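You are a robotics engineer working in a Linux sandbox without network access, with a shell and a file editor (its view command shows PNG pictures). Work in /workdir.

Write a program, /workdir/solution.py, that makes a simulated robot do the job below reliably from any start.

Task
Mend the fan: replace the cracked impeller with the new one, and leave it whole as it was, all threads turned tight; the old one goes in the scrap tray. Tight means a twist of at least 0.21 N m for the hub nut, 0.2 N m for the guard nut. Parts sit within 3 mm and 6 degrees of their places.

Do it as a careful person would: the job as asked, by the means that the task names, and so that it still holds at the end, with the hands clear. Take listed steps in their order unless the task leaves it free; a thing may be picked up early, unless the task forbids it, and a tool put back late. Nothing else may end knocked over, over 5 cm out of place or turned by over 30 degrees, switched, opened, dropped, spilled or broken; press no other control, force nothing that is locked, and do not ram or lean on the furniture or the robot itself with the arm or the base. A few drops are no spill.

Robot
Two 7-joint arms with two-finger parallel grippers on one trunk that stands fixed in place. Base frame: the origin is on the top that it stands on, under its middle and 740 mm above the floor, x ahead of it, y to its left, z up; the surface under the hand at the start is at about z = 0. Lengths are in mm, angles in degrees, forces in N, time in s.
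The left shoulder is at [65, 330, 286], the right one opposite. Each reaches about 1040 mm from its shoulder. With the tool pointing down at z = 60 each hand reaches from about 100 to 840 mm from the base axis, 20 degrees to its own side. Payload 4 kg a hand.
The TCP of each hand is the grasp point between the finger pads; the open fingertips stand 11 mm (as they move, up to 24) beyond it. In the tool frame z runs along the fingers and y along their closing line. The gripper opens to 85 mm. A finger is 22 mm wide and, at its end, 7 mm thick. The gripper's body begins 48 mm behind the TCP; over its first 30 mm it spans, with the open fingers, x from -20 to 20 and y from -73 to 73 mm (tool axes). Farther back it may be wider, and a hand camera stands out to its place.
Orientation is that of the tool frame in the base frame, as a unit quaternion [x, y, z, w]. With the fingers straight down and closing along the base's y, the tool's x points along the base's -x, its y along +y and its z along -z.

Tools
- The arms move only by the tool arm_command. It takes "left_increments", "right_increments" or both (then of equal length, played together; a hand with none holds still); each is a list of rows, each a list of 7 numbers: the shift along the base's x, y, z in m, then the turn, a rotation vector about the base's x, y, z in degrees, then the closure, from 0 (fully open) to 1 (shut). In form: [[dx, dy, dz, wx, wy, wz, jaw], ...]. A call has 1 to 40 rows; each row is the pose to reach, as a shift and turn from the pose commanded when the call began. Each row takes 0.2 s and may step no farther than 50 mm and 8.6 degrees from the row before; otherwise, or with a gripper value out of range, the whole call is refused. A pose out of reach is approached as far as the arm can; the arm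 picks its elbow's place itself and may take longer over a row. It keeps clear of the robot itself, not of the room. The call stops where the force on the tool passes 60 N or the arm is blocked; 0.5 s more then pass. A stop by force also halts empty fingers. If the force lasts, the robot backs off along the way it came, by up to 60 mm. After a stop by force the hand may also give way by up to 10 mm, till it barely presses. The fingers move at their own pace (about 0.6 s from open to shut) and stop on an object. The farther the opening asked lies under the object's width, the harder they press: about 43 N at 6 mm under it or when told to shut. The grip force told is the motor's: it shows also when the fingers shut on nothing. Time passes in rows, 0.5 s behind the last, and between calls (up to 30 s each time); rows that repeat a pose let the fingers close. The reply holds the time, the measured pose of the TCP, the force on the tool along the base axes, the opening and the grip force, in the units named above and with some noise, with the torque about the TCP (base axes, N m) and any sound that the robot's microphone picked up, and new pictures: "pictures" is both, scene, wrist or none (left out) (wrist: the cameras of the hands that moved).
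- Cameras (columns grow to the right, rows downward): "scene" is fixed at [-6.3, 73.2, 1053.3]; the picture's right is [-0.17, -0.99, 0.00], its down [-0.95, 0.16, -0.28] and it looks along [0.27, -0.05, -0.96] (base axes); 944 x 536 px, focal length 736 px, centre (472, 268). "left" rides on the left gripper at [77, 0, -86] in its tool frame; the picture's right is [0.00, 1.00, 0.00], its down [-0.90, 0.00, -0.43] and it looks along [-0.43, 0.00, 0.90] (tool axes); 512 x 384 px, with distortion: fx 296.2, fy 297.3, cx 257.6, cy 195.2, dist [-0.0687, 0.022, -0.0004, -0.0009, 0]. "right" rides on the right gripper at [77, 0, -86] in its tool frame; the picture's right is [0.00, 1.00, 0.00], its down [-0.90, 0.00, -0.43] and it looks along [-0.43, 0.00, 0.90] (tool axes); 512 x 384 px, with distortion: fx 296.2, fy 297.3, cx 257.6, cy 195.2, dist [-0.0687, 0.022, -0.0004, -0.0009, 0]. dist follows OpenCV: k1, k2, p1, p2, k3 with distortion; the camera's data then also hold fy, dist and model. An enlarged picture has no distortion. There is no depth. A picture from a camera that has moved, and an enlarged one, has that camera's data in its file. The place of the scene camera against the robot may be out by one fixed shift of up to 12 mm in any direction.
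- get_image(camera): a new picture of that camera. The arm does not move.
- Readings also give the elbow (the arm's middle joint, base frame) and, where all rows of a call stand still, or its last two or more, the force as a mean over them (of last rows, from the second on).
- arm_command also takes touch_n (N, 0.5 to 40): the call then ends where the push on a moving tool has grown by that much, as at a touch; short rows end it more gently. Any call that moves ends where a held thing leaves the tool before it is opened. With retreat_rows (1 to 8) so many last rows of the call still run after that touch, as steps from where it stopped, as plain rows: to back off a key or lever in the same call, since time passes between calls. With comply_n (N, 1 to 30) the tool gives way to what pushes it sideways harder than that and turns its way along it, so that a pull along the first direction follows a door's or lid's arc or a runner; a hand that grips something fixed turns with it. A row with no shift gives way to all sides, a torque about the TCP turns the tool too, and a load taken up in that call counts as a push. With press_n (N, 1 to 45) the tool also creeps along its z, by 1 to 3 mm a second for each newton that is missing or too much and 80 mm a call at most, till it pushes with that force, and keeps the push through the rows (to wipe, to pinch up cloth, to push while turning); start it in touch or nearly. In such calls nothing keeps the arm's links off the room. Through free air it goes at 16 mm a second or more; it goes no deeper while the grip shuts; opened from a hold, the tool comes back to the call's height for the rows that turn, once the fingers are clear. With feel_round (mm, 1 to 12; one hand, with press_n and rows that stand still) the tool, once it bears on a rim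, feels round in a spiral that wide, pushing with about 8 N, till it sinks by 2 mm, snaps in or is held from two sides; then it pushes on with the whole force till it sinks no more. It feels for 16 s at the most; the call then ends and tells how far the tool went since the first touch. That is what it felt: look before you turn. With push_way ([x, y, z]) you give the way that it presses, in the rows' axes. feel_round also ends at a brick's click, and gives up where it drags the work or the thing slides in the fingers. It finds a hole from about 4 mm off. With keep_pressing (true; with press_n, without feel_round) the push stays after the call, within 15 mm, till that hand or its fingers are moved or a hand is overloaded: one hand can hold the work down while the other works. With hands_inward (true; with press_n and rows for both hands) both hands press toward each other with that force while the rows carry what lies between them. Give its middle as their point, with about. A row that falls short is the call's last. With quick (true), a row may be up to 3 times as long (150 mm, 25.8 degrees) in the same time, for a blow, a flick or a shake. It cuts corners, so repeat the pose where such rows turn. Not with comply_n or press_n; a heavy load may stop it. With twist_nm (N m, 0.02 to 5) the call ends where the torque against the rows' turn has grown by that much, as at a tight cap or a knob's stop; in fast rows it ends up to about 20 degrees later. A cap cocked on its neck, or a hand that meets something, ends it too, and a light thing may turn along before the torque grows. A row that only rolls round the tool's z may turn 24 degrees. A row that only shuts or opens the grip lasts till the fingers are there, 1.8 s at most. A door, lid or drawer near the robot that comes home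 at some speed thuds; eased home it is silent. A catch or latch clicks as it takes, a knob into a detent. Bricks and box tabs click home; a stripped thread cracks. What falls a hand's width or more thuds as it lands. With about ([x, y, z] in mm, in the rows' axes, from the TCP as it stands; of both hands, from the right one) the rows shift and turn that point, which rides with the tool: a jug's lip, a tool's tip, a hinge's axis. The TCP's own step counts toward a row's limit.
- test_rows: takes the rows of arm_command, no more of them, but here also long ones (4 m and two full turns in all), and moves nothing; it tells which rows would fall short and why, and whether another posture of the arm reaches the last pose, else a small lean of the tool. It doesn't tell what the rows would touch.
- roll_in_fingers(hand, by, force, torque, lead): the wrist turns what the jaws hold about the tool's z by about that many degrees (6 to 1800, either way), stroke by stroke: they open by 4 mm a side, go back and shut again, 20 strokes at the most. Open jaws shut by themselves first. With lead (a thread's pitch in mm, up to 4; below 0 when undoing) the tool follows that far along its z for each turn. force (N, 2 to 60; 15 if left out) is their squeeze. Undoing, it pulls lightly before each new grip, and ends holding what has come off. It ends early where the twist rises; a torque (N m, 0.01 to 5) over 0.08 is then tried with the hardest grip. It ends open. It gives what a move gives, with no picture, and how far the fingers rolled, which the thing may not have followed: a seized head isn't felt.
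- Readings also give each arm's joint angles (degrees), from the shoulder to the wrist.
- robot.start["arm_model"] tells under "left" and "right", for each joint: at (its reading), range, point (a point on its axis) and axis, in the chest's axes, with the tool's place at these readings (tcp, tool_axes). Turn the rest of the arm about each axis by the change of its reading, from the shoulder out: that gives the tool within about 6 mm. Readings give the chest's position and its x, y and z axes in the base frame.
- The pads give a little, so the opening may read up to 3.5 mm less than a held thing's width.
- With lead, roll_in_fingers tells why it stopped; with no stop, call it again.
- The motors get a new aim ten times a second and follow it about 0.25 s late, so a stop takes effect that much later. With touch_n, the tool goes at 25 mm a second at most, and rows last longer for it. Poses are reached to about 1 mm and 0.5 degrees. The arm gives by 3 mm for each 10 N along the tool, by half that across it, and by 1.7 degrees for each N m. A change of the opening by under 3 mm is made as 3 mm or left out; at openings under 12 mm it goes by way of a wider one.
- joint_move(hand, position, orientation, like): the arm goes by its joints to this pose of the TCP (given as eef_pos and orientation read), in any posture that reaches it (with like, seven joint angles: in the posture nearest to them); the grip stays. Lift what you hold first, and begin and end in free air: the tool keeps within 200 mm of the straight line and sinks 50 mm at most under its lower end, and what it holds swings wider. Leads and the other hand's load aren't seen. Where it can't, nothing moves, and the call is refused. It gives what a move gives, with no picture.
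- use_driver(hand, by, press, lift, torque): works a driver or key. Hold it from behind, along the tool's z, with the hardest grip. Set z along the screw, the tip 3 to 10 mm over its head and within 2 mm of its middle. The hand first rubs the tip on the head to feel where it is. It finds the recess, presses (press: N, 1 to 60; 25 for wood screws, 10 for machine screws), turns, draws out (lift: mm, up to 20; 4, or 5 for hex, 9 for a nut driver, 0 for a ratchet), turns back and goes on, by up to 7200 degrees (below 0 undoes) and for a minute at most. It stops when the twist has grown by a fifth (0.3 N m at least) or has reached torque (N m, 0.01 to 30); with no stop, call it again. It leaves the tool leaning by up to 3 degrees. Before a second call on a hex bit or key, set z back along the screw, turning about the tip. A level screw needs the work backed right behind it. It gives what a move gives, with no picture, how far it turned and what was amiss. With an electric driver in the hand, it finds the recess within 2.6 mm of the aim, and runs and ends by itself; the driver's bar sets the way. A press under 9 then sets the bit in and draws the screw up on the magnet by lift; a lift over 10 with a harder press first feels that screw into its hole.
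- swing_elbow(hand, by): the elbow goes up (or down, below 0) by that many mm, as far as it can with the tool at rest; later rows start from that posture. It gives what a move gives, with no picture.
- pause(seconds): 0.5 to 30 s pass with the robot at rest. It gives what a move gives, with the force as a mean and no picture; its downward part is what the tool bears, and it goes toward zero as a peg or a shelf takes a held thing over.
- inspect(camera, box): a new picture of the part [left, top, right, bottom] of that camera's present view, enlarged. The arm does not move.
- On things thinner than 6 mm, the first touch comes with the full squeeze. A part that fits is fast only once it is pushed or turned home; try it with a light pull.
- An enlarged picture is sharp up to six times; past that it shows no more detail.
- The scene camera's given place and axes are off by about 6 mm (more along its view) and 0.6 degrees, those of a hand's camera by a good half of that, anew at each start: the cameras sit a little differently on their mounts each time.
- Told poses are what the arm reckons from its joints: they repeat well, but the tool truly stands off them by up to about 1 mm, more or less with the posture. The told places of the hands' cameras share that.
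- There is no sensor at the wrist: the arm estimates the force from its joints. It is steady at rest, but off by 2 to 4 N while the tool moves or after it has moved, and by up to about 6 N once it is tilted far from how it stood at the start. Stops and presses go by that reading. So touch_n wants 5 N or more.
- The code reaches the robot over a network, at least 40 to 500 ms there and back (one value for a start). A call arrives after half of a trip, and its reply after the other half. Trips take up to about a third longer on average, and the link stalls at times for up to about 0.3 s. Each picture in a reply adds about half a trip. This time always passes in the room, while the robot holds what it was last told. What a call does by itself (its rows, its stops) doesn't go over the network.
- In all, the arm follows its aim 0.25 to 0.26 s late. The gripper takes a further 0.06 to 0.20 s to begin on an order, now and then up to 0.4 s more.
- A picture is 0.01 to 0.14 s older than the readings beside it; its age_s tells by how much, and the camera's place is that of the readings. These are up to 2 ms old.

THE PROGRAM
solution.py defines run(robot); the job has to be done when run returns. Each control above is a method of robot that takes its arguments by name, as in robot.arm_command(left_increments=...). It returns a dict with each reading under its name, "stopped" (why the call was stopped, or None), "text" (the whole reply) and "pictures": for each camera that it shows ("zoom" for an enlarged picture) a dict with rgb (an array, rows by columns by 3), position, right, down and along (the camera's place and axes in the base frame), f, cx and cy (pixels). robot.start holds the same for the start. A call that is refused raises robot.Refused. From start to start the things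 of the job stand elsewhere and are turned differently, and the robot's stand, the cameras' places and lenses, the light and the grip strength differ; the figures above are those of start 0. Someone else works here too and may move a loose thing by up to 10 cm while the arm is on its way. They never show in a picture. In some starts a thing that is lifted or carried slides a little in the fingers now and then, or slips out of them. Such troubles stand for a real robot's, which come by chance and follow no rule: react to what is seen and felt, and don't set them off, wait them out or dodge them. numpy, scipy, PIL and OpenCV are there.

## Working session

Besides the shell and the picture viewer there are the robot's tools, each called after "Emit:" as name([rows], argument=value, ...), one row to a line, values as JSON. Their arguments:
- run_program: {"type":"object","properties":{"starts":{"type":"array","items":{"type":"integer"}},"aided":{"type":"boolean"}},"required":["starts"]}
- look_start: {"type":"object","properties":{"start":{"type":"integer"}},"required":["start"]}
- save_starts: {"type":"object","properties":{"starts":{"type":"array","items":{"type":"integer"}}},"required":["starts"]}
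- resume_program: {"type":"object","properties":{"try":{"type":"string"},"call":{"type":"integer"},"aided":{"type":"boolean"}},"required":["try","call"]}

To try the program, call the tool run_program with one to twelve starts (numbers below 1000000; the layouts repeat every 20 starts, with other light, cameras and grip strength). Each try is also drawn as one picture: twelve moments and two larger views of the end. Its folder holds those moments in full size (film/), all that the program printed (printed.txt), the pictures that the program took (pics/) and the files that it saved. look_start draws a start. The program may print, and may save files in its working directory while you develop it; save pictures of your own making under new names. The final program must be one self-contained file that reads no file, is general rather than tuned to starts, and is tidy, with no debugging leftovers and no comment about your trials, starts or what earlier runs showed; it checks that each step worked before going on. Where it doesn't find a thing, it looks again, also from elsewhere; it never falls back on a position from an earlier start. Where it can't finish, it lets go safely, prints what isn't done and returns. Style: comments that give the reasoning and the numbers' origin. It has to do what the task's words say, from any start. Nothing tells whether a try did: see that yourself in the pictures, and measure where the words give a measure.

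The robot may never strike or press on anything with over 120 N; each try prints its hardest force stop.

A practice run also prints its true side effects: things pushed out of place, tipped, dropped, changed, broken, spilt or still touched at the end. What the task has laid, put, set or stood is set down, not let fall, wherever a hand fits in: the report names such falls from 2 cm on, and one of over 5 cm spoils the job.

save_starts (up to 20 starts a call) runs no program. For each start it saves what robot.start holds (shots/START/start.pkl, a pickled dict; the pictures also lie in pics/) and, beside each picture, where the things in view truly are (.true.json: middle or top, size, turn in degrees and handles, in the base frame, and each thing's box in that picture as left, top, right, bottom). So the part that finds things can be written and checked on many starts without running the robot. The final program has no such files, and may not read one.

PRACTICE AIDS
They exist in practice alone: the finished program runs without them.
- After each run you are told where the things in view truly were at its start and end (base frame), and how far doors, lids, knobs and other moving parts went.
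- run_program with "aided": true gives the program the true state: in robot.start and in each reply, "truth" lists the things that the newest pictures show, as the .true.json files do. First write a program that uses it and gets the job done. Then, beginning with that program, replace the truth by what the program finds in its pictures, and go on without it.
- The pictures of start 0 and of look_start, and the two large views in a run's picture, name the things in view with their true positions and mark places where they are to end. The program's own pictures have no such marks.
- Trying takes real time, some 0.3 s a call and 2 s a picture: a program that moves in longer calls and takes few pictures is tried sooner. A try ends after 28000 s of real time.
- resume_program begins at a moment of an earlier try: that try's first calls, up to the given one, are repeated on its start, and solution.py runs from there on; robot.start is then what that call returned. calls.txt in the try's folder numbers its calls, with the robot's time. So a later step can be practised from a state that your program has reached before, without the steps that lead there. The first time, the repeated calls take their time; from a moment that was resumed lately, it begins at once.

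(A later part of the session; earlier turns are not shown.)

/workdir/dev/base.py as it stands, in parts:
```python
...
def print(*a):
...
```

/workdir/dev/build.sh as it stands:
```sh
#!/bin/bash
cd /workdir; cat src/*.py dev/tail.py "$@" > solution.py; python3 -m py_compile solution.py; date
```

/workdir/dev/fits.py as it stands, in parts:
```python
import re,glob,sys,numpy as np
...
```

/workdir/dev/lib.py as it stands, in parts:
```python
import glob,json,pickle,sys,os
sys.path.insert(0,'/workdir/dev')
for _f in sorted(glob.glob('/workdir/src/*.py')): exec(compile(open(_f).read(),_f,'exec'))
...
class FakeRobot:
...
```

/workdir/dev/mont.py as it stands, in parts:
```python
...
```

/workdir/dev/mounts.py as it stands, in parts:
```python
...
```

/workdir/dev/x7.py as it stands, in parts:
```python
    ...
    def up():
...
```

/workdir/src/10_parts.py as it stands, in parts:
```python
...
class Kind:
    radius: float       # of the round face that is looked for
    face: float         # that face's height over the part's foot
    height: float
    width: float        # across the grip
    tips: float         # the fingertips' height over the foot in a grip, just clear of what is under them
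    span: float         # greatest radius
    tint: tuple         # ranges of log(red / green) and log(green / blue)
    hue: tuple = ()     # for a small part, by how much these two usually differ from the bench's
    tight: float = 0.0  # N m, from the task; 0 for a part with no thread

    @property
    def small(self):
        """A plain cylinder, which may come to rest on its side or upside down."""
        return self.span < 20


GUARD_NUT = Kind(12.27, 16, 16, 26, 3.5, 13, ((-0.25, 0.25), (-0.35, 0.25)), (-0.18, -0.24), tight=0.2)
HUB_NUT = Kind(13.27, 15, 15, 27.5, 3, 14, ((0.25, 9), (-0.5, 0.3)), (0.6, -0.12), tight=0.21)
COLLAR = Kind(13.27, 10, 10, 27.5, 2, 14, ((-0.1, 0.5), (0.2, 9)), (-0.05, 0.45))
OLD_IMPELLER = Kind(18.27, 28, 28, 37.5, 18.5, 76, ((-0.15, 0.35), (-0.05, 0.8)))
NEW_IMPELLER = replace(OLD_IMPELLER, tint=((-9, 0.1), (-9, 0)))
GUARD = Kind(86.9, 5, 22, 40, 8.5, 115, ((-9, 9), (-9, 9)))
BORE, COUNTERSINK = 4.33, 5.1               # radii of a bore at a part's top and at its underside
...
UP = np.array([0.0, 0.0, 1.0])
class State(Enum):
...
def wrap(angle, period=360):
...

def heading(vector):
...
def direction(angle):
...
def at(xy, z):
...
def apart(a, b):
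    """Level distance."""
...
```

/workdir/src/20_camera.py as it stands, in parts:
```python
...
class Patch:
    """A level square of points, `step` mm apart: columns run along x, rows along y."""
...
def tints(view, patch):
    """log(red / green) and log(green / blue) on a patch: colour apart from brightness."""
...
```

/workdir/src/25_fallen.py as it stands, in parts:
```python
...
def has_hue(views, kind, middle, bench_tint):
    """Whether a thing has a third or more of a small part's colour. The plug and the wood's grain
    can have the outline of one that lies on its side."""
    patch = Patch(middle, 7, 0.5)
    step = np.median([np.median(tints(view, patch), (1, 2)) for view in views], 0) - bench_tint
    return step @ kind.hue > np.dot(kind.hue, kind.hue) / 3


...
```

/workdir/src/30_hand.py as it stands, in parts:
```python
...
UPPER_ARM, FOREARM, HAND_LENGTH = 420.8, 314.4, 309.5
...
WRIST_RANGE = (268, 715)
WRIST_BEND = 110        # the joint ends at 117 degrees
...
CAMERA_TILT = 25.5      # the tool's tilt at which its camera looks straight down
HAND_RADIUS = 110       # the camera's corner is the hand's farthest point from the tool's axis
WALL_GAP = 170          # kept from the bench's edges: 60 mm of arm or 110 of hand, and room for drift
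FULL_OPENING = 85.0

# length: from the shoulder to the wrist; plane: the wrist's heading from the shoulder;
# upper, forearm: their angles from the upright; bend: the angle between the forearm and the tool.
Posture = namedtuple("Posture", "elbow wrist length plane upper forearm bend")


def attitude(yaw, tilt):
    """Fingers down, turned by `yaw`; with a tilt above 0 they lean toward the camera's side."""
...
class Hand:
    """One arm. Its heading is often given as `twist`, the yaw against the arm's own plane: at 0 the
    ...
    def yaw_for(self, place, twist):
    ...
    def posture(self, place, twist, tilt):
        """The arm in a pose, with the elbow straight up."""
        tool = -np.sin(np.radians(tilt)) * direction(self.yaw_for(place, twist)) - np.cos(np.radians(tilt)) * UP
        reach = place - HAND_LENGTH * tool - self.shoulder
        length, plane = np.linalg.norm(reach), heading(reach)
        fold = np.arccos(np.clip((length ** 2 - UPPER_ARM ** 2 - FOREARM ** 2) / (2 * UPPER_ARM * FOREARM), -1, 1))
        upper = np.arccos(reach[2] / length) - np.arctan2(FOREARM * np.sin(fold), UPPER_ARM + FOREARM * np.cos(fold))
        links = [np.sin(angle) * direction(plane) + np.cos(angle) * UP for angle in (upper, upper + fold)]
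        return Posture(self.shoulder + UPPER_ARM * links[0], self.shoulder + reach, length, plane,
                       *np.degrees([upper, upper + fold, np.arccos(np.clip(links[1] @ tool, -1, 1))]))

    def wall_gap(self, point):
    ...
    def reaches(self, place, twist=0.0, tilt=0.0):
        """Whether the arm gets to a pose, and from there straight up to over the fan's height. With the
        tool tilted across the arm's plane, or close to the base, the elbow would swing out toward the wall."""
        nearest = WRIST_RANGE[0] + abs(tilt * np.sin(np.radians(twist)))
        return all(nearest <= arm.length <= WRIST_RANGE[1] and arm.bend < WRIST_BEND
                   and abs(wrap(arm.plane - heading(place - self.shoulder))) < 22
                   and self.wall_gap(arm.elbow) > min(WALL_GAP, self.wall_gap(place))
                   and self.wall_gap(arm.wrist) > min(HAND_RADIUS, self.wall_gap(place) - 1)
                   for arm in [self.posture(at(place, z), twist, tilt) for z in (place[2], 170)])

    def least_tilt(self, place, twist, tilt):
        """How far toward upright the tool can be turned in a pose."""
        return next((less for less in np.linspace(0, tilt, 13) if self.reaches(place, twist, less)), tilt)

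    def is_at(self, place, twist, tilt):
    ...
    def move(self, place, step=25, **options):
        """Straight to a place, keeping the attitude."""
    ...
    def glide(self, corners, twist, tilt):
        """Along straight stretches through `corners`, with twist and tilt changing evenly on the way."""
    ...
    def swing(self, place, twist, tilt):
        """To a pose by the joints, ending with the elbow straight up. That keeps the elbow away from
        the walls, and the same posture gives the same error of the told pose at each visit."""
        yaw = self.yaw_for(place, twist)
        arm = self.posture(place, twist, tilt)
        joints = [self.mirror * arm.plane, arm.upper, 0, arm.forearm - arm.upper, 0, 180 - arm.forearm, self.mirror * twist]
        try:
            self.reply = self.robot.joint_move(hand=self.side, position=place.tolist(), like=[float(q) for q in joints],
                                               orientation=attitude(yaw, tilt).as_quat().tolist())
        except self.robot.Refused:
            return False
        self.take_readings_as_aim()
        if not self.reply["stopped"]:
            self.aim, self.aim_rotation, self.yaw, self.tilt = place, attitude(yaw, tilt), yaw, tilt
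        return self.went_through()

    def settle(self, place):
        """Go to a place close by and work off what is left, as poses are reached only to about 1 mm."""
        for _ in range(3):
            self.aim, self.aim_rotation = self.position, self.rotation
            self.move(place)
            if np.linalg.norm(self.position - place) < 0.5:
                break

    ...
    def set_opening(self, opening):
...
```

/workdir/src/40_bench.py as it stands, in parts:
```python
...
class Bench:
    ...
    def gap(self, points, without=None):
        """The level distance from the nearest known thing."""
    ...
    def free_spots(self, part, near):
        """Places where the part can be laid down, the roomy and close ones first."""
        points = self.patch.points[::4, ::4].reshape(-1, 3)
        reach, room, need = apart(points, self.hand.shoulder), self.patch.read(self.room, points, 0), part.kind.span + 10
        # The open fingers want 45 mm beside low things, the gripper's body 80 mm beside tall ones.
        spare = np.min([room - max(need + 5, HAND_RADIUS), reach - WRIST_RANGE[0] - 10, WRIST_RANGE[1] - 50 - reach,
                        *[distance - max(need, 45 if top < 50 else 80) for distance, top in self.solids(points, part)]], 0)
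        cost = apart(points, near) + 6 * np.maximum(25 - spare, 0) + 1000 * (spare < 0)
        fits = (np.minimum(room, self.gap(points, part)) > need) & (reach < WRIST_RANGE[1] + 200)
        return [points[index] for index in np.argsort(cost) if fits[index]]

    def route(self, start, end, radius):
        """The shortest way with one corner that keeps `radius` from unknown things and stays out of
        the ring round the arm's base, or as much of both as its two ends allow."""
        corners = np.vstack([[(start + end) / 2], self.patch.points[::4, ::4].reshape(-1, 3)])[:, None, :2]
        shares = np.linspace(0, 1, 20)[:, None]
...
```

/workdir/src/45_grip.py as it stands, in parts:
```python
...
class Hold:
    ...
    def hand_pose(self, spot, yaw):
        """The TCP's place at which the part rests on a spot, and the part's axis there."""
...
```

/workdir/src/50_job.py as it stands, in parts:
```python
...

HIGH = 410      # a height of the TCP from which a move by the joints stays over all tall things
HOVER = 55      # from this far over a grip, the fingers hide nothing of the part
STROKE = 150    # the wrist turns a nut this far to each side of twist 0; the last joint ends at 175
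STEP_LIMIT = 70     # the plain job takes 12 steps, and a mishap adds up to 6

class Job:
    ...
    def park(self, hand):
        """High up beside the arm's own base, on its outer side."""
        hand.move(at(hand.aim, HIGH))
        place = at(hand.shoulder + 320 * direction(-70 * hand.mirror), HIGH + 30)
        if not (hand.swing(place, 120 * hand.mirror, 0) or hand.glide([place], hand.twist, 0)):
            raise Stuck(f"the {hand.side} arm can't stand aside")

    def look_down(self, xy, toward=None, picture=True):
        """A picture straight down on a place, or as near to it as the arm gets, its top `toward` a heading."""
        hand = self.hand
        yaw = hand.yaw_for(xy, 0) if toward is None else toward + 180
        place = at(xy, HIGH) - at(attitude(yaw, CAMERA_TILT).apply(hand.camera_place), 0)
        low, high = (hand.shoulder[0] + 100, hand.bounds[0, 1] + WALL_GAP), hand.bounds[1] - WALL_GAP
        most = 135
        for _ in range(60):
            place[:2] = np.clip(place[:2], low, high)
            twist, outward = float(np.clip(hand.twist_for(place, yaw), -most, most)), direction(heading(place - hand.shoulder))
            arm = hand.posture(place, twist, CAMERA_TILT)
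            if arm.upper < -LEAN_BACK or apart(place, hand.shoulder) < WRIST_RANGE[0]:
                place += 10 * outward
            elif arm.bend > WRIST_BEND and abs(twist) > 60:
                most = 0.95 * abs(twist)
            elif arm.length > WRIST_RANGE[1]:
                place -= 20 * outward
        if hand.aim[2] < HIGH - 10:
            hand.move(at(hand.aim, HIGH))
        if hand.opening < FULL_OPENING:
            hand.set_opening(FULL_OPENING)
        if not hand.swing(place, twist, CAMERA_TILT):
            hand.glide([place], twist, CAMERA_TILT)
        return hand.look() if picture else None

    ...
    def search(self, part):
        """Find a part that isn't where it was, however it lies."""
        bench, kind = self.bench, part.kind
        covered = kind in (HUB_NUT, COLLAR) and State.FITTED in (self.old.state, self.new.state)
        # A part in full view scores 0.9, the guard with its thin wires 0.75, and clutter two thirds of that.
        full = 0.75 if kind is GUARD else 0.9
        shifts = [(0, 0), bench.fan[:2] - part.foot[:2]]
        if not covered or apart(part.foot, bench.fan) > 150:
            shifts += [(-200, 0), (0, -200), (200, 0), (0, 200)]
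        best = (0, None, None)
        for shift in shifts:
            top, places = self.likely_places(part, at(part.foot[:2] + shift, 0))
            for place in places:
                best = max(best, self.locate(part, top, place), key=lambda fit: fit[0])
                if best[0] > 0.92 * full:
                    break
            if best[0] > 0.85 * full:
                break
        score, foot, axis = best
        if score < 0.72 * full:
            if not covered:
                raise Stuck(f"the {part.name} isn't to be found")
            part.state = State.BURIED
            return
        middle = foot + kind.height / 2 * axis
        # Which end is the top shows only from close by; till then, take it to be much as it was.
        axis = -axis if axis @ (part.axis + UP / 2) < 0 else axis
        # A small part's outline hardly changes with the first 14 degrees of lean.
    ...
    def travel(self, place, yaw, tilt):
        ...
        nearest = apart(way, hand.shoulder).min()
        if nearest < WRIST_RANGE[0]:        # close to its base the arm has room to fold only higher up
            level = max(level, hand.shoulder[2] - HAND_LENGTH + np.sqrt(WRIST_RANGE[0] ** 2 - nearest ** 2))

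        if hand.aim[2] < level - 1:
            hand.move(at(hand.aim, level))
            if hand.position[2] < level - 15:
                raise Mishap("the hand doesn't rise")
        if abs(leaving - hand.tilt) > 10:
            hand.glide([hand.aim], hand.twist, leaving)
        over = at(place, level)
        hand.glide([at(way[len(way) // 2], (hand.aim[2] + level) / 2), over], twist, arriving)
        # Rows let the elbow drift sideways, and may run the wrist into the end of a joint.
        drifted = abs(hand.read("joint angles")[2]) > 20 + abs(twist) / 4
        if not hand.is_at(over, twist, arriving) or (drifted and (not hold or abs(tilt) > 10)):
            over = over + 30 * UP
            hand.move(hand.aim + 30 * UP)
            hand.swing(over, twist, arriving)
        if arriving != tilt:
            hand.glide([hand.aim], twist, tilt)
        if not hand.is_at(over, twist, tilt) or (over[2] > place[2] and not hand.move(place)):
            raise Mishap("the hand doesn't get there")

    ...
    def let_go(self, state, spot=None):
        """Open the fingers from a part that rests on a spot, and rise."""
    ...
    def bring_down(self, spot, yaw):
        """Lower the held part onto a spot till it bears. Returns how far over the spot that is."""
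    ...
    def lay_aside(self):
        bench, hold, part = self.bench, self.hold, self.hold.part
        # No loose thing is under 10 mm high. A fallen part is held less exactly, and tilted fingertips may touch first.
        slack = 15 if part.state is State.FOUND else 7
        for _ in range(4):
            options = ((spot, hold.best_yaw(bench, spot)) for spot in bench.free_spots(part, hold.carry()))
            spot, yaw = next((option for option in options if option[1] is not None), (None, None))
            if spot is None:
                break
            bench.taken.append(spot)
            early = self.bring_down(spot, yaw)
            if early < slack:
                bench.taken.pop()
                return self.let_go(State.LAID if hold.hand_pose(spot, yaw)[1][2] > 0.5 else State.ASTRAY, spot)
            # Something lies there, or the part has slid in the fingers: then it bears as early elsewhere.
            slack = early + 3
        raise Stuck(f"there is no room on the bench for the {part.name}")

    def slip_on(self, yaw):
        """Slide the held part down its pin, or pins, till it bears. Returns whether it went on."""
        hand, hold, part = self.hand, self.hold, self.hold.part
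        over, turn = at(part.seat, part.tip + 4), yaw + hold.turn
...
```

```bash
cd /workdir; grep -h REFUSED runs/01[3-7]*/log.txt | cut -c1-150 | sed -E 's/[0-9]+/N/g' | sort | uniq -c; cat > /tmp/e1.py <<'EOF'
import sys; sys.path.insert(0,'/workdir/dev'); from sub import sub
sub('30','''# length: from the shoulder to the wrist; plane: the wrist's heading from the shoulder;
# upper, forearm: their angles from the upright; bend: the angle between the forearm and the tool.
Posture = namedtuple("Posture", "elbow wrist length plane upper forearm bend")
''','''# The elbow's and the wrist's place, the wrist's distance from the shoulder, and the seven joints' angles.
Posture = namedtuple("Posture", "elbow wrist length plane upper swivel fold roll bend spin")
''')
sub('30','''        tool = -np.sin(np.radians(tilt)) * direction(self.yaw_for(place, twist)) - np.cos(np.radians(tilt)) * UP
        reach = place - HAND_LENGTH * tool - self.shoulder
''','''        tool = attitude(self.yaw_for(place, twist), tilt)
        reach = place - tool.apply(HAND_LENGTH * UP) - self.shoulder
''')
sub('30','''        links = [np.sin(angle) * direction(plane) + np.cos(angle) * UP for angle in (upper, upper + fold)]
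        return Posture(self.shoulder + UPPER_ARM * links[0], self.shoulder + reach, length, plane,
                       *np.degrees([upper, upper + fold, np.arccos(np.clip(links[1] @ tool, -1, 1))]))
''','''        links = Rot.from_euler("ZY", [[np.radians(plane), angle] for angle in (upper, upper + fold)])
        roll, bend, spin = (links[1].inv() * tool).as_euler("ZYZ", degrees=True)
        if abs(roll) > 90:      # the wrist bends both ways
            roll, bend, spin = roll + 180, -bend, spin + 180
        return Posture(self.shoulder + links[0].apply(UPPER_ARM * UP), self.shoulder + reach, length,
                       plane, np.degrees(upper), 0, np.degrees(fold), wrap(-roll), bend, wrap(180 - spin))
''')
sub('30','''        """Whether the arm gets to a pose, and from there straight up to over the fan's height. With the
        tool tilted across the arm's plane, or close to the base, the elbow would swing out toward the wall."""
        nearest = WRIST_RANGE[0] + abs(tilt * np.sin(np.radians(twist)))
        return all(nearest <= arm.length <= WRIST_RANGE[1] and arm.bend < WRIST_BEND
                   and abs(wrap(arm.plane - heading(place - self.shoulder))) < 22
                   and self.wall_gap(arm.elbow) > min(WALL_GAP, self.wall_gap(place))
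                   and self.wall_gap(arm.wrist) > min(HAND_RADIUS, self.wall_gap(place) - 1)
                   for arm in [self.posture(at(place, z), twist, tilt) for z in (place[2], 170)])

    def least_tilt(self, place, twist, tilt):
        """How far toward upright the tool can be turned in a pose."""
        return next((less for less in np.linspace(0, tilt, 13) if self.reaches(place, twist, less)), tilt)
''','''        """Whether the arm gets to a pose, and from there straight up to over the fan's height. Rows swing
        the elbow out toward the wall if the tool is tilted across the arm's plane close to the base, or
        if the forearm would have to roll fast because the wrist is nearly straight."""
        nearest = WRIST_RANGE[0] + abs(tilt * np.sin(np.radians(twist)))
        low, high = (self.posture(at(place, z), twist, tilt) for z in (place[2], OVER_FAN))
        return abs(wrap(high.roll - low.roll, 180)) < 30 and all(
            nearest <= arm.length <= WRIST_RANGE[1] and abs(arm.bend) < WRIST_BEND
            and abs(wrap(arm.plane - heading(place - self.shoulder))) < 22
            and self.wall_gap(arm.elbow) > min(WALL_GAP, self.wall_gap(place))
            and self.wall_gap(arm.wrist) > min(HAND_RADIUS, self.wall_gap(place) - 1) for arm in (low, high))

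    def least_tilt(self, place, twist, tilt):
        """How far toward upright the tool can be turned in a pose, if that is enough to be worth it."""
        return next((less for less in np.linspace(0, tilt, 13)
                     if abs(tilt - less) > 10 and self.reaches(place, twist, less)), tilt)
''')
sub('30','''FULL_OPENING = 85.0
''','''OVER_FAN = 170          # a height of the TCP at which the hand clears the fan however it is turned
HIGH = 410              # one from which a move by the joints stays over all tall things
FULL_OPENING = 85.0
''')
sub('50','''HIGH = 410      # a height of the TCP from which a move by the joints stays over all tall things
HOVER = 55      # from this far over a grip, the fingers hide nothing of the part
STROKE = 150    # the wrist turns a nut this far to each side of twist 0; the last joint ends at 175
''','''HOVER = 55          # from this far over a grip, the fingers hide nothing of the part
STROKE = 150        # the wrist turns a nut this far to each side of twist 0; the last joint ends at 175
''')
sub('30','''        arm = self.posture(place, twist, tilt)
        joints = [self.mirror * arm.plane, arm.upper, 0, arm.forearm - arm.upper, 0, 180 - arm.forearm, self.mirror * twist]
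        try:
            self.reply = self.robot.joint_move(hand=self.side, position=place.tolist(), like=[float(q) for q in joints],
                                               orientation=attitude(yaw, tilt).as_quat().tolist())
        except self.robot.Refused:
            return False
''','''        joints = np.array(self.posture(place, twist, tilt)[-7:])
        joints[::2] *= self.mirror
        try:
            self.reply = self.robot.joint_move(hand=self.side, position=place.tolist(), like=joints.tolist(),
                                               orientation=attitude(yaw, tilt).as_quat().tolist())
        except self.robot.Refused:
            return self.glide([place], twist, tilt)
''')
sub('30','''    def settle(self, place):''','''    def lean(self, tilt):
        """Tilt the tool where it is. Rows would swing the elbow out by up to 200 mm, so this goes by the
        joints, in steps short enough for the tool to keep its place."""
        for between in np.linspace(self.tilt, tilt, int(np.ceil(abs(tilt - self.tilt) / 15)) + 1)[1:]:
            self.swing(self.aim, self.twist, between)

    def rise(self):
        """Straight up, setting the tool upright on the way so that the wrist stays in its range."""
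        if self.aim[2] < HIGH - 10:
            if abs(self.tilt) > 10:
                self.move(at(self.aim, max(self.aim[2], OVER_FAN)))
                self.lean(self.least_tilt(self.aim, self.twist, self.tilt))
            self.move(at(self.aim, HIGH))

    def settle(self, place):''')
sub('50','''        hand.move(at(hand.aim, HIGH))
        place = at(hand.shoulder + 320 * direction(-70 * hand.mirror), HIGH + 30)
        if not (hand.swing(place, 120 * hand.mirror, 0) or hand.glide([place], hand.twist, 0)):
''','''        hand.rise()
        if not hand.swing(at(hand.shoulder + 320 * direction(-70 * hand.mirror), HIGH + 30), 120 * hand.mirror, 0):
''')
sub('50','''        if hand.aim[2] < HIGH - 10:
            hand.move(at(hand.aim, HIGH))
        if hand.opening < FULL_OPENING:
            hand.set_opening(FULL_OPENING)
        if not hand.swing(place, twist, CAMERA_TILT):
            hand.glide([place], twist, CAMERA_TILT)
''','''        hand.rise()
        if hand.opening < FULL_OPENING:
            hand.set_opening(FULL_OPENING)
        hand.swing(place, twist, CAMERA_TILT)
''')
sub('50','''        if abs(leaving - hand.tilt) > 10:
            hand.glide([hand.aim], hand.twist, leaving)
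''','''        hand.lean(leaving)
''')
sub('50','''        if not hand.is_at(over, twist, arriving) or (drifted and (not hold or abs(tilt) > 10)):
''','''        if not hand.is_at(over, twist, arriving) or (drifted and not hold) or abs(tilt) > 10:
''')
sub('50','''        if arriving != tilt:
            hand.glide([hand.aim], twist, tilt)
''','''        hand.lean(tilt)
''')
EOF
python3 /tmp/e1.py; cat dev/lib.py | head -40; cat dev/t14.py
```

```text
      3 REFUSED arm_command row N steps farther than a row can; nothing moved
     15 REFUSED joint_move it found no way there; nothing moved
import glob,json,pickle,sys,os
sys.path.insert(0,'/workdir/dev')
for _f in sorted(glob.glob('/workdir/src/*.py')): exec(compile(open(_f).read(),_f,'exec'))
from mont import mont
def pic(path):
    path=glob.glob(path if path.endswith('.png') else path+'*.png')[0]
    d=json.load(open(path[:-4]+'.json')); d['rgb']=cv2.imread(path)[...,::-1].copy(); return d
def rp(run,n): return pic(glob.glob(f'/workdir/runs/{run:03d}_*')[0]+f'/pics/{n:03d}_')
np.set_printoptions(precision=2,suppress=True,linewidth=160)
def vp(run,n):
    d=pickle.load(open(f'/workdir/runs/{run}/v{n:04d}.pkl','rb')); d['rgb']=cv2.imdecode(d['rgb'],1); return d
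def vids(run): return sorted(int(os.path.basename(f)[1:5]) for f in glob.glob(f'/workdir/runs/{run}/v*.pkl'))
class FakeRobot:
    def __init__(s,n): s.start=pickle.load(open(f'/workdir/shots/{n%20}/start.pkl','rb'))
from cases import *
import time, multiprocessing as mp
cv2.setNumThreads(1)
def one(run):
    j=job_of(run); b,hand,P=j.bench,j.hand,j.parts; rng=np.random.default_rng(1); out=[]; T=[]
    def mv(p,goal=None):
        t=time.process_time(); g=choose_grip(p,hand,b,goal); R=attitude(g.yaw,g.tilt)
        hand.reply=dict(hand.reply,right_eef_pos=g.place,right_orientation=R.as_quat()); hand.take_readings_as_aim(); h=Hold(p,hand,g)
        if goal is not None: return g,h.best_yaw(b,goal)
        spot,yaw=next(((s,y) for s in b.free_spots(p,p.foot) for y in [h.best_yaw(b,s)] if y is not None),(None,None)); T.append(time.process_time()-t)
        if spot is None: return g,None
        pl,ax=h.hand_pose(spot,yaw); p.axis=UP if ax[2]>0.5 else -UP if ax[2]<-0.5 else unit(at(ax,0)); p.foot=spot+(p.kind.height if abs(ax[2])>.5 else p.kind.width)/2*UP-p.kind.height/2*p.axis
        p.state=State.LAID if p.upright else State.FOUND; return g,yaw
    f=lambda r:f"{r[0].tilt:.0f}"+('X' if r[1] is None else '')
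    plain=[f(mv(p)) for p in P[:5]]+[f(mv(P[5],b.tray))]; P[5].foot=b.tray; plain.append(f(mv(P[6],P[6].seat))); P[6].foot=P[6].seat
    for k in range(6):
        p=P[3]; keep=p.foot
        while True:
            xy=b.fan+at(rng.uniform([-200,-400],[140,200]),0)
            if b.gap(xy,p)>15 and apart(xy,hand.shoulder)>120: break
        p.axis=-UP if k%2 else direction(rng.uniform(0,360)); p.foot=xy+(7.5 if k%2 else 13.7)*UP-7.5*p.axis; p.state=State.FOUND; s=''
        try:
            for n in range(1,6):
                if mv(p)[1] is None: s='nospot'; break
                if p.upright: break
        except Stuck: s='reach'
        out.append(('u' if k%2 else 's')+str(n)+s); p.foot,p.axis=keep,UP
    return f"{run[2:]} {(hand.bounds-b.fan[:2]).ravel()[1:].round()} {' '.join(plain)} | {' '.join(out)} tmax {max(T):.0f}"
if __name__=='__main__':
    seen={}
    for r in sorted(M):
        if r>='013': seen[int(r.split('start')[1])%20]=r
    with mp.Pool(2) as p: print('\n'.join(p.map(one,list(seen.values()))))
```

```bash
cd /workdir; grep -c "REFUSED joint" runs/01[3-7]*/log.txt | grep -v ":0"; for f in runs/017*/log.txt; do grep -B2 -A2 "REFUSED joint" $f | sed -E 's/ F\[[^]]*\] Tz [^ ]+ w[^ ]+ g[^ ]+//; s/([0-9])\.[0-9]+/\1/g' | cut -c1-170; done | head -50
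cat > dev/t15.py <<'EOF'
from lib import *
import re
def fk(model,q,chest):
    R=Rot.identity(); t=np.zeros(3)
    for a,p,ax,qq in zip(model['at'],model['point'],model['axis'],q):
        r=Rot.from_rotvec(np.array(ax)*(qq-a),degrees=True); p=np.array(p)
        t=t+R.apply(p-r.apply(p)); R=R*r
    return t+R.apply(model['tcp'])+chest, R*Rot.from_quat([0,1,0,0])
r=FakeRobot(0); rng=np.random.default_rng(0)
for side in('right','left'):
    h=Hand(r,side); m=r.start['arm_model'][side]; c=np.array(r.start['chest position']); print(m['range'])
    J=lambda *a:np.array(h.posture(*a)[-7:])*np.array([h.mirror,1]*4)[:7]
    E=[];D=[]
    while len(E)<400:
        p=h.shoulder*[1,1,0]+direction(rng.uniform(-60,60))*rng.uniform(200,800)+UP*20; tw=rng.choice(range(-130,131,10)); ti=rng.uniform(-30,60)
        if not h.reaches(p,tw,ti): continue
        p[2]=170; P,R=fk(m,J(p,tw,ti),c); E.append((np.linalg.norm(P-p),np.degrees((R*attitude(h.yaw_for(p,tw),ti).inv()).magnitude())))
        t0=h.least_tilt(p,tw,ti); T=np.linspace(t0,ti,int(np.ceil(abs(ti-t0)/15))+1); d=[np.zeros(3)]
        for a,b in zip(T,T[1:]):
            qa,qb=J(p,tw,a),J(p,tw,b); d+=[fk(m,qa+s*(qb-qa),c)[0]-fk(m,qa,c)[0] for s in (.25,.5,.75)]
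        d=np.array(d); D.append((np.hypot(*d[:,:2].T).max(),-d[:,2].min(),tw,ti))
    D=np.array(D); print(side,np.max(E,0),np.percentile(D[:,:2],[50,90,99,100],axis=0).T); print(D[np.argsort(-D[:,1])[:4]])
EOF
cd dev; python3 t15.py
```

```text
runs/013_start0/log.txt:1
runs/013_start11/log.txt:1
runs/013_start15/log.txt:1
runs/013_start17/log.txt:1
runs/013_start18/log.txt:1
runs/013_start2/log.txt:1
runs/013_start3/log.txt:1
runs/016_start1/log.txt:1
runs/016_start12/log.txt:1
runs/016_start13/log.txt:2
runs/016_start19/log.txt:1
runs/016_start20/log.txt:1
runs/016_start6/log.txt:1
runs/017_start30/log.txt:1
#587 inspect {'camera': 'right', 'box': [160, 130, 282, 221]}
>> look_down [, [187 436 108.  ], 70]
REFUSED joint_move it found no way there; nothing moved
#588 look_down/glide t1108 p[181 334 410] e[-0 25 -110] q[90 34 21 46 -9 75 -5]  
#589 inspect {'camera': 'right', 'box': [276, 102, 397, 193]}
[[-175.0, 175.0], [-126.0, 126.0], [-175.0, 175.0], [2.0, 145.0], [-175.0, 175.0], [-117.0, 117.0], [-175.0, 175.0]]
right [1.39 0.06] [[  1.29   3.95 115.61 165.9 ]
 [  1.12   2.17  26.79  41.31]]
[[165.9   41.31  30.    54.33]
 [127.25  38.26  20.    51.54]
 [125.68  36.35 -20.    54.81]
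 [ 89.02  27.7  -10.    56.49]]
[[-175.0, 175.0], [-126.0, 126.0], [-175.0, 175.0], [2.0, 145.0], [-175.0, 175.0], [-117.0, 117.0], [-175.0, 175.0]]
left [1.43 0.03] [[  1.29   4.01 123.64 179.52]
 [  1.05   2.13  29.84  59.97]]
[[179.52  59.97 -30.    56.12]
 [164.57  39.86  30.    53.38]
 [125.1   36.65 -20.    57.62]
 [123.63  34.95  20.    50.4 ]]
```

```bash
cd /workdir; cat > /tmp/e2.py <<'EOF'
import sys; sys.path.insert(0,'/workdir/dev'); from sub import sub
sub('30','''        """Whether the arm gets to a pose, and from there straight up to over the fan's height. Rows swing
        the elbow out toward the wall if the tool is tilted across the arm's plane close to the base, or
        if the forearm would have to roll fast because the wrist is nearly straight."""
        nearest = WRIST_RANGE[0] + abs(tilt * np.sin(np.radians(twist)))
        low, high = (self.posture(at(place, z), twist, tilt) for z in (place[2], OVER_FAN))
        return abs(wrap(high.roll - low.roll, 180)) < 30 and all(
            nearest <= arm.length <= WRIST_RANGE[1] and abs(arm.bend) < WRIST_BEND
            and abs(wrap(arm.plane - heading(place - self.shoulder))) < 22
            and self.wall_gap(arm.elbow) > min(WALL_GAP, self.wall_gap(place))
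            and self.wall_gap(arm.wrist) > min(HAND_RADIUS, self.wall_gap(place) - 1) for arm in (low, high))
''','''        """Whether the arm gets to a pose, and from there straight up to over the fan's height. With the
        tool tilted across the arm's plane, the elbow swings out toward the wall if the wrist is nearly
        straight or close to the base."""
        across = abs(tilt * np.sin(np.radians(twist)))
        return all(WRIST_RANGE[0] + across <= arm.length <= WRIST_RANGE[1] and abs(arm.bend) < WRIST_BEND
                   and (across < 2.5 or arm.bend * np.cos(np.radians(arm.roll)) > 15)
                   and abs(wrap(arm.plane - heading(place - self.shoulder))) < 22
                   and self.wall_gap(arm.elbow) > min(WALL_GAP, self.wall_gap(place))
                   and self.wall_gap(arm.wrist) > min(HAND_RADIUS, self.wall_gap(place) - 1)
                   for arm in (self.posture(at(place, z), twist, tilt) for z in (place[2], OVER_FAN)))
''')
# spots
sub('50','''            bench.taken.append(spot)
            early = self.bring_down(spot, yaw)
            if early < slack:
                bench.taken.pop()
                return self.let_go(State.LAID if hold.hand_pose(spot, yaw)[1][2] > 0.5 else State.ASTRAY, spot)
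            # Something lies there, or the part has slid in the fingers: then it bears as early elsewhere.
            slack = early + 3
''','''            try:
                early = self.bring_down(spot, yaw)
                if early < slack:
                    return self.let_go(State.LAID if hold.hand_pose(spot, yaw)[1][2] > 0.5 else State.ASTRAY, spot)
                # Something lies there, or the part has slid in the fingers: then it bears as early elsewhere.
                slack = early + 3
            except Mishap:
                if not self.hand.held_width:
                    raise
            bench.taken.append(spot)
''')
sub('40','''        cost = apart(points, near) + 6 * np.maximum(25 - spare, 0) + 1000 * (spare < 0)
        fits = (np.minimum(room, self.gap(points, part)) > need) & (reach < WRIST_RANGE[1] + 200)
        return [points[index] for index in np.argsort(cost) if fits[index]]
''','''        cost = apart(points, near) + 6 * np.maximum(25 - spare, 0) + 1000 * (spare < 0)
        free = np.minimum(room, self.gap(points, part))
        # Few places take a large part, so don't use them up.
        for span in (GUARD.span, OLD_IMPELLER.span):
            large = points[(free > span + 10) & (reach > WRIST_RANGE[0]) & (reach < WRIST_RANGE[1])]
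            cost += 500 * (apart(points[:, None], large) < span + need).sum(1) / max(len(large), 1)
        return [points[index] for index in np.argsort(cost) if free[index] > need and reach[index] < WRIST_RANGE[1] + 200]
''')
sub('25','''    """Whether a thing has a third or more of a small part's colour. The plug and the wood's grain
    can have the outline of one that lies on its side."""
    patch = Patch(middle, 7, 0.5)
    step = np.median([np.median(tints(view, patch), (1, 2)) for view in views], 0) - bench_tint
    return step @ kind.hue > np.dot(kind.hue, kind.hue) / 3
''','''    """Whether a thing has a third or more of a small part's colour in two views at least. The plug
    and the wood's grain can have the outline of one that lies on its side."""
    patch = Patch(middle, 7, 0.5)
    steps = np.array([np.median(tints(view, patch), (1, 2)) for view in views]) - bench_tint
    return np.sum(steps @ kind.hue > np.dot(kind.hue, kind.hue) / 3) >= 2
''')
sub('10','''    tint: tuple         # ranges''','''    match: float        # the score that a fallen one has to reach: over what the clutter on the bench scores
    tint: tuple         # ranges''')
sub('10','3.5, 13, ((','3.5, 13, 0.75, ((')
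sub('10','27.5, 3, 14, ((','27.5, 3, 14, 0.68, ((')
sub('10','27.5, 2, 14, ((','27.5, 2, 14, 0.68, ((')
sub('10','18.5, 76, ((','18.5, 76, 0.86, ((')
sub('10','8.5, 115, ((','8.5, 115, 0.58, ((')
sub('50','''        # A part in full view scores 0.9, the guard with its thin wires 0.75, and clutter two thirds of that.
        full = 0.75 if kind is GUARD else 0.9
''','')
sub('50','''                if best[0] > 0.92 * full:
                    break
            if best[0] > 0.85 * full:
                break
''','''                if best[0] > kind.match + 0.1:      # as a part in full view does
                    break
            if best[0] > kind.match + 0.05:
                break
''')
sub('50','if score < 0.72 * full:','if score < kind.match:')
EOF
python3 /tmp/e2.py; cd dev; python3 t15.py | grep -v 175; python3 mounts.py >/dev/null 2>&1; python3 fits.py 01 | tail -120 | cut -c1-130
```

```text
right [1.39 0.06] [[1.14 3.17 4.62 5.37]
 [1.03 2.01 2.59 3.33]]
[[  2.78   3.33   0.    52.39]
 [  2.26   3.31   0.    39.81]
 [  4.8    2.69   0.    55.26]
 [  3.88   2.6  -80.    29.07]]
left [1.43 0.03] [[1.25 3.04 5.32 6.42]
 [1.04 2.   3.5  4.14]]
[[ 3.16  4.14  0.   44.78]
 [ 3.28  3.71  0.   44.24]
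 [ 2.64  3.61  0.   50.81]
 [ 3.26  3.59  0.   43.67]]
010_start0 
010_start13 
010_start4 
010_start9 
011_start0 
011_start13 
011_start15 
011_start17 
011_start2 
011_start8 
012_start1 
012_start10 
012_start11 
012_start12 
012_start14 
012_start16 
012_start18 
012_start2 
012_start3 
012_start5 
012_start6 
012_start7 
013_start0 397:hub nut 0.90 OK2 t0
013_start11 447:new imp 0.97 x[267,-261,13] | 482:new imp 1.01 OK3 t0
013_start15 
013_start17 
013_start18 456:new imp 1.01 OK1 t0
013_start2 485:collar 0.99 OK3 t0
013_start3 891:guard n 0.93 OK2 t0
013_start9 458:new imp 1.00 OK2 t0
014_start20 
014_start3 
014_start8 
014_start9 
015_start0 
016_start1 186:guard n 0.91 OK1 t0 | 381:new imp 1.00 OK4 t0 | 481:hub nut 0.60 OK9 t90 | 492:hub nut 0.49 x[730,-201,63] | 503:hu
016_start10 314:cracked 0.95 OK3 t0 | 352:cracked 0.98 x[346,-402,40] | 384:cracked 0.99 OK7 t12 | 416:cracked 1.00 OK9 t7 | 449:c
016_start12 268:hub nut 0.49 x[384,-101,111] | 278:hub nut 0.64 x[398,-169,28] | 288:hub nut 0.51 x[433,-96,95] | 309:hub nut 0.59
016_start13 332:new imp 1.01 OK1 t15 | 568:guard n 0.96 OK3 t180 | 612:guard n 0.93 OK4 t90 | 648:guard n 0.94 OK3 t180 | 692:guar
016_start14 113:guard n 0.95 OK2 t90 | 151:guard n 0.93 OK1 t0 | 250:guard 0.84 OK2 t45 | 418:new imp 1.02 OK3 t0
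016_start16 187:guard 0.87 OK3 t7 | 393:collar 1.00 OK1 t180 | 439:collar 0.99 OK1 t0 | 718:guard n 0.94 OK3 t0
016_start19 187:guard n 0.95 OK2 t90 | 224:guard n 0.96 OK2 t90 | 255:guard n 0.96 OK1 t90 | 297:guard n 0.93 OK2 t180 | 656:guard
016_start20 186:guard n 0.95 OK3 t0 | 292:hub nut 0.44 x[674,-163,43] | 302:hub nut 0.71 x[502,-325,10] | 312:hub nut 0.69 x[275,9
016_start4 263:hub nut 0.88 OK1 t0 | 352:new imp 0.98 OK2 t7 | 408:new imp 0.99 OK4 t180
016_start5 113:guard n 0.96 OK5 t169 | 146:guard n 0.95 OK3 t180 | 187:guard n 0.95 OK4 t180 | 222:guard n 0.94 OK3 t180 | 273:gua
016_start6 119:guard n 0.95 OK4 t0 | 206:guard n 0.88 OK1 t0 | 244:guard n 0.87 OK1 t90 | 289:guard n 0.87 OK1 t90 | 333:guard n 0
016_start7 184:guard n 0.95 OK5 t0 | 330:cracked 0.97 OK2 t161 | 363:cracked 0.97 OK3 t161 | 402:cracked 1.00 OK6 t177 | 437:crack
017_start21 113:guard n 0.50 x[303,-58,69] | 123:guard n 0.71 x[328,-148,9] | 133:guard n 0.58 x[373,-75,71] | 154:guard n 0 x[419
017_start24 189:guard 0.82 OK2 t6 | 358:new imp 0.32 x[343,-135,12] | 368:new imp 0.95 OK3 t12 | 459:collar 0 OK2 t2 | 469:collar 
017_start26 116:guard n 0.94 x[432,-229,6] | 199:guard n 0.91 x[346,-70,113] | 238:guard n 0.93 x[471,-145,6] | 439:collar 1.00 x[
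017_start27 114:guard n 0.90 x[166,-130,14] | 198:guard n 0.96 x[401,-264,7] | 319:collar 1.00 x[424,-313,5] | 610:guard n 0.98 x[
017_start28 185:guard n 0.68 OK8 t0 | 195:guard n 0 x[390,-482,111] | 205:guard n 0.54 x[311,-181,57] | 226:guard n 0 x[419,-237,1
017_start29 383:hub nut 0.90 OK2 t0 | 530:guard 0.91 OK2 t0
017_start30 116:guard n 0.96 OK3 t0 | 329:cracked 0.99 OK2 t16 | 368:cracked 0.35 x[442,198,11] | 378:cracked 0.44 x[331,-13,57] |
017_start31 183:guard n 0.95 x[248,70,6] | 238:guard n 0.98 OK1 t90 | 276:guard n 0.94 OK2 t180 | 324:guard n 0.94 OK1 t0 | 371:gu
017_start33 186:guard n 0.96 OK2 t0 | 335:cracked 1.00 OK5 t0 | 585:guard 0.88 OK3 t9
017_start38 116:guard n 0.96 OK2 t0 | 291:hub nut 0.87 OK1 t90 | 332:hub nut 0.91 OK1 t180 | 478:hub nut 0.92 OK0 t0
017_start39 195:guard 0.84 OK4 t7
017_start40 113:guard n 0.94 OK2 t0 | 208:guard 0.84 OK4 t0 | 309:hub nut 0 x[255,50,84] | 319:hub nut 0 x[661,-156,81] | 329:hub 
018_start13 
```

```bash
cd /workdir/dev; nproc; time OMP_NUM_THREADS=1 timeout 570 python3 t14.py 2>&1 | tail -25
```

```text
2
6_start20 [-655.  425.  530.] 0 0 0 0 0 2 -18 | s1 u2 s1 u2 s2 u2 tmax 2
3_start11 [-655.  425.  535.] 0 0 0 0 0 0 -5 | s1 u2 s2 u2 s1 u3 tmax 1
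3_start15 [-645.  425.  525.] 0 0 0 0 0 0 0 | s1 u2 s1 u2 s2 u2 tmax 2
3_start17 [-640.  425.  520.] 0 0 0 0 0 0 -12 | s1 u2 s1 u2 s2 u2 tmax 0
3_start18 [-650.  430.  525.] 0 0 0 0 0 0 0 | s1 u2 s2 u2 s2 u2 tmax 1
3_start2 [-620.  420.  525.] 0 0 0 0 0 0 -5 | s2 u2 s1 u2 s2 u2 tmax 2
4_start3 [-645.  415.  530.] 0 0 0 0 0 0 0 | s2 u2 s1 u2 s2 u2 tmax 2
4_start9 [-635.  425.  515.] 0 0 0 0 0 0 0 | s1 u2 s1 u2 s1 u2 tmax 0
4_start8 [-640.  425.  515.] 0 0 0 0 0 0 -20 | s2 u2 s1 u2 s2 u2 tmax 1
6_start1 [-640.  425.  520.] 0 0 0 0 0 0 -12 | s1 u2 s1 u2 s2 u3 tmax 2
6_start10 [-640.  440.  515.] 0 0 0 0 0 0 -5 | s1 u2 s1 u2 s2 u2 tmax 2
6_start12 [-655.  435.  525.] 0 0 0 0 0 0 -5 | s2 u2 s1 u2 s2 u2 tmax 1
6_start13 [-640.  430.  515.] 0 0 0 0 0 -8 0 | s1 u2 s1 u2 s1 u2 tmax 0
6_start14 [-645.  440.  445.] 0 0 0 0 0 0 0 | s1 u2 s1 u2 s2 u2 tmax 1
6_start16 [-650.  425.  430.] 0 0 0 0 0 0 -2 | s1 u2 s1 u2 s2 u2 tmax 1
6_start19 [-645.  420.  525.] 0 0 0 0 0 0 0 | s2 u2 s1 u2 s2 u2 tmax 2
6_start4 [-645.  430.  525.] 0 0 0 0 0 5 -18 | s1 u2 s1 u2 s2 u2 tmax 0
6_start5 [-625.  425.  525.] 0 0 0 0 0 0 0 | s1 u2 s1 u2 s2 u2 tmax 2
6_start6 [-645.  420.  525.] 0 0 0 0 0 0 -22 | s1 u2 s2 u2 s2 u2 tmax 1
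6_start7 [-635.  420.  530.] 0 0 0 0 0 0 -8 | s1 u2 s2 u3 s2 u3 tmax 1
real	1m12.184s
user	2m13.862s
sys	0m1.639s
```

```bash
cd /workdir; grep -E "^#" runs/017_start26/log.txt | python3 -c "
import sys,re,numpy as np
from scipy.spatial.transform import Rotation as Rot
for l in sys.stdin:
    m=re.match(r'#(\d+) (\S+) t\S+ p\[(.*?)\] e\[(.*?)\] F\[(.*?)\]',l)
    if not m: continue
    p=np.array(m[3].split(),float); R=Rot.from_euler('xyz',np.array(m[4].split(),float),degrees=True)*Rot.from_quat([0,1,0,0])
    pts=p+R.apply([[108,24,-72],[108,-24,-72],[108,0,-105],[0,70,-60],[0,-70,-60],[0,0,-150],[0,0,-250],[0,0,-310],[0,0,-350]])
    rad=np.array([0,0,0,0,0,50,50,55,55])
    g=np.max([483-pts[:,0],abs(pts[:,1]-32)-210,pts[:,2]-265],0)-rad
    if g.min()<12: print(m[1],'/'.join(m[2].split('/')[-3:]),p.round(),np.array(m[4].split(),float).round(),m[5],g.argmin(),g.min().round())
" | head -40
```

```text
605 travel/glide [ 464. -146.  169.] [   0.   -0. -176.] -0.3 -1.6 -0.6 1 -24.0
607 travel/move [ 464. -146.   84.] [  -0.   32. -176.] 1.8 -0.3 -0.9 1 -32.0
608 put_on/grip/set_opening [ 464. -146.   84.] [  -0.   32. -176.] 1.9 -0.5 -1.0 1 -32.0
610 travel/move [ 464. -146.  154.] [  -0.   32. -176.] 1.8 1.1 -0.7 0 8.0
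611 travel/glide [ 464. -146.  154.] [   0.   -0. -176.] 1.1 -0.9 -1.0 1 -40.0
612 travel/glide [ 465. -147.  154.] [  0.  -0. -30.] 1.5 0.6 -0.1 3 -17.0
613 travel/glide [ 465. -148.  154.] [ 0. -0. 14.] 0.9 -0.5 -0.4 5 -11.0
630 travel/glide [ 466. -146.  154.] [ 0.  0. 14.] 0.8 -0.3 -0.9 5 -11.0
835 travel/glide [ 432. -236.  170.] [ 0. -0. 86.] -0.6 0.3 -0.3 5 9.0
836 travel/move [ 432. -236.   82.] [ 0.  0. 86.] 1.7 -0.3 0.7 5 8.0
837 put_on/grip/set_opening [ 431. -236.   82.] [ 0. -0. 86.] 1.5 -0.2 0.4 5 8.0
839 travel/move [ 432. -236.  155.] [ 0. -0. 86.] 1.5 0.1 -2.3 5 8.0
840 travel/glide [ 433. -235.  154.] [ -0.  -0. 106.] 0.4 0.4 -1.6 5 8.0
855 travel/glide [ 434. -234.  154.] [ -0.   0. 105.] 0.1 -1.0 -0.4 5 5.0
856 travel/glide [ 466. -296.  154.] [  -0.    0. -108.] 0.9 0.7 -1.6 1 8.0
```

```bash
cd /workdir; dev/build.sh; df -h . | tail -1; du -sh runs
```

```text
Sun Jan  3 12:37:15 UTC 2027
/dev/vda        252G  7.0G   75G   9% /
5.6G	runs
```

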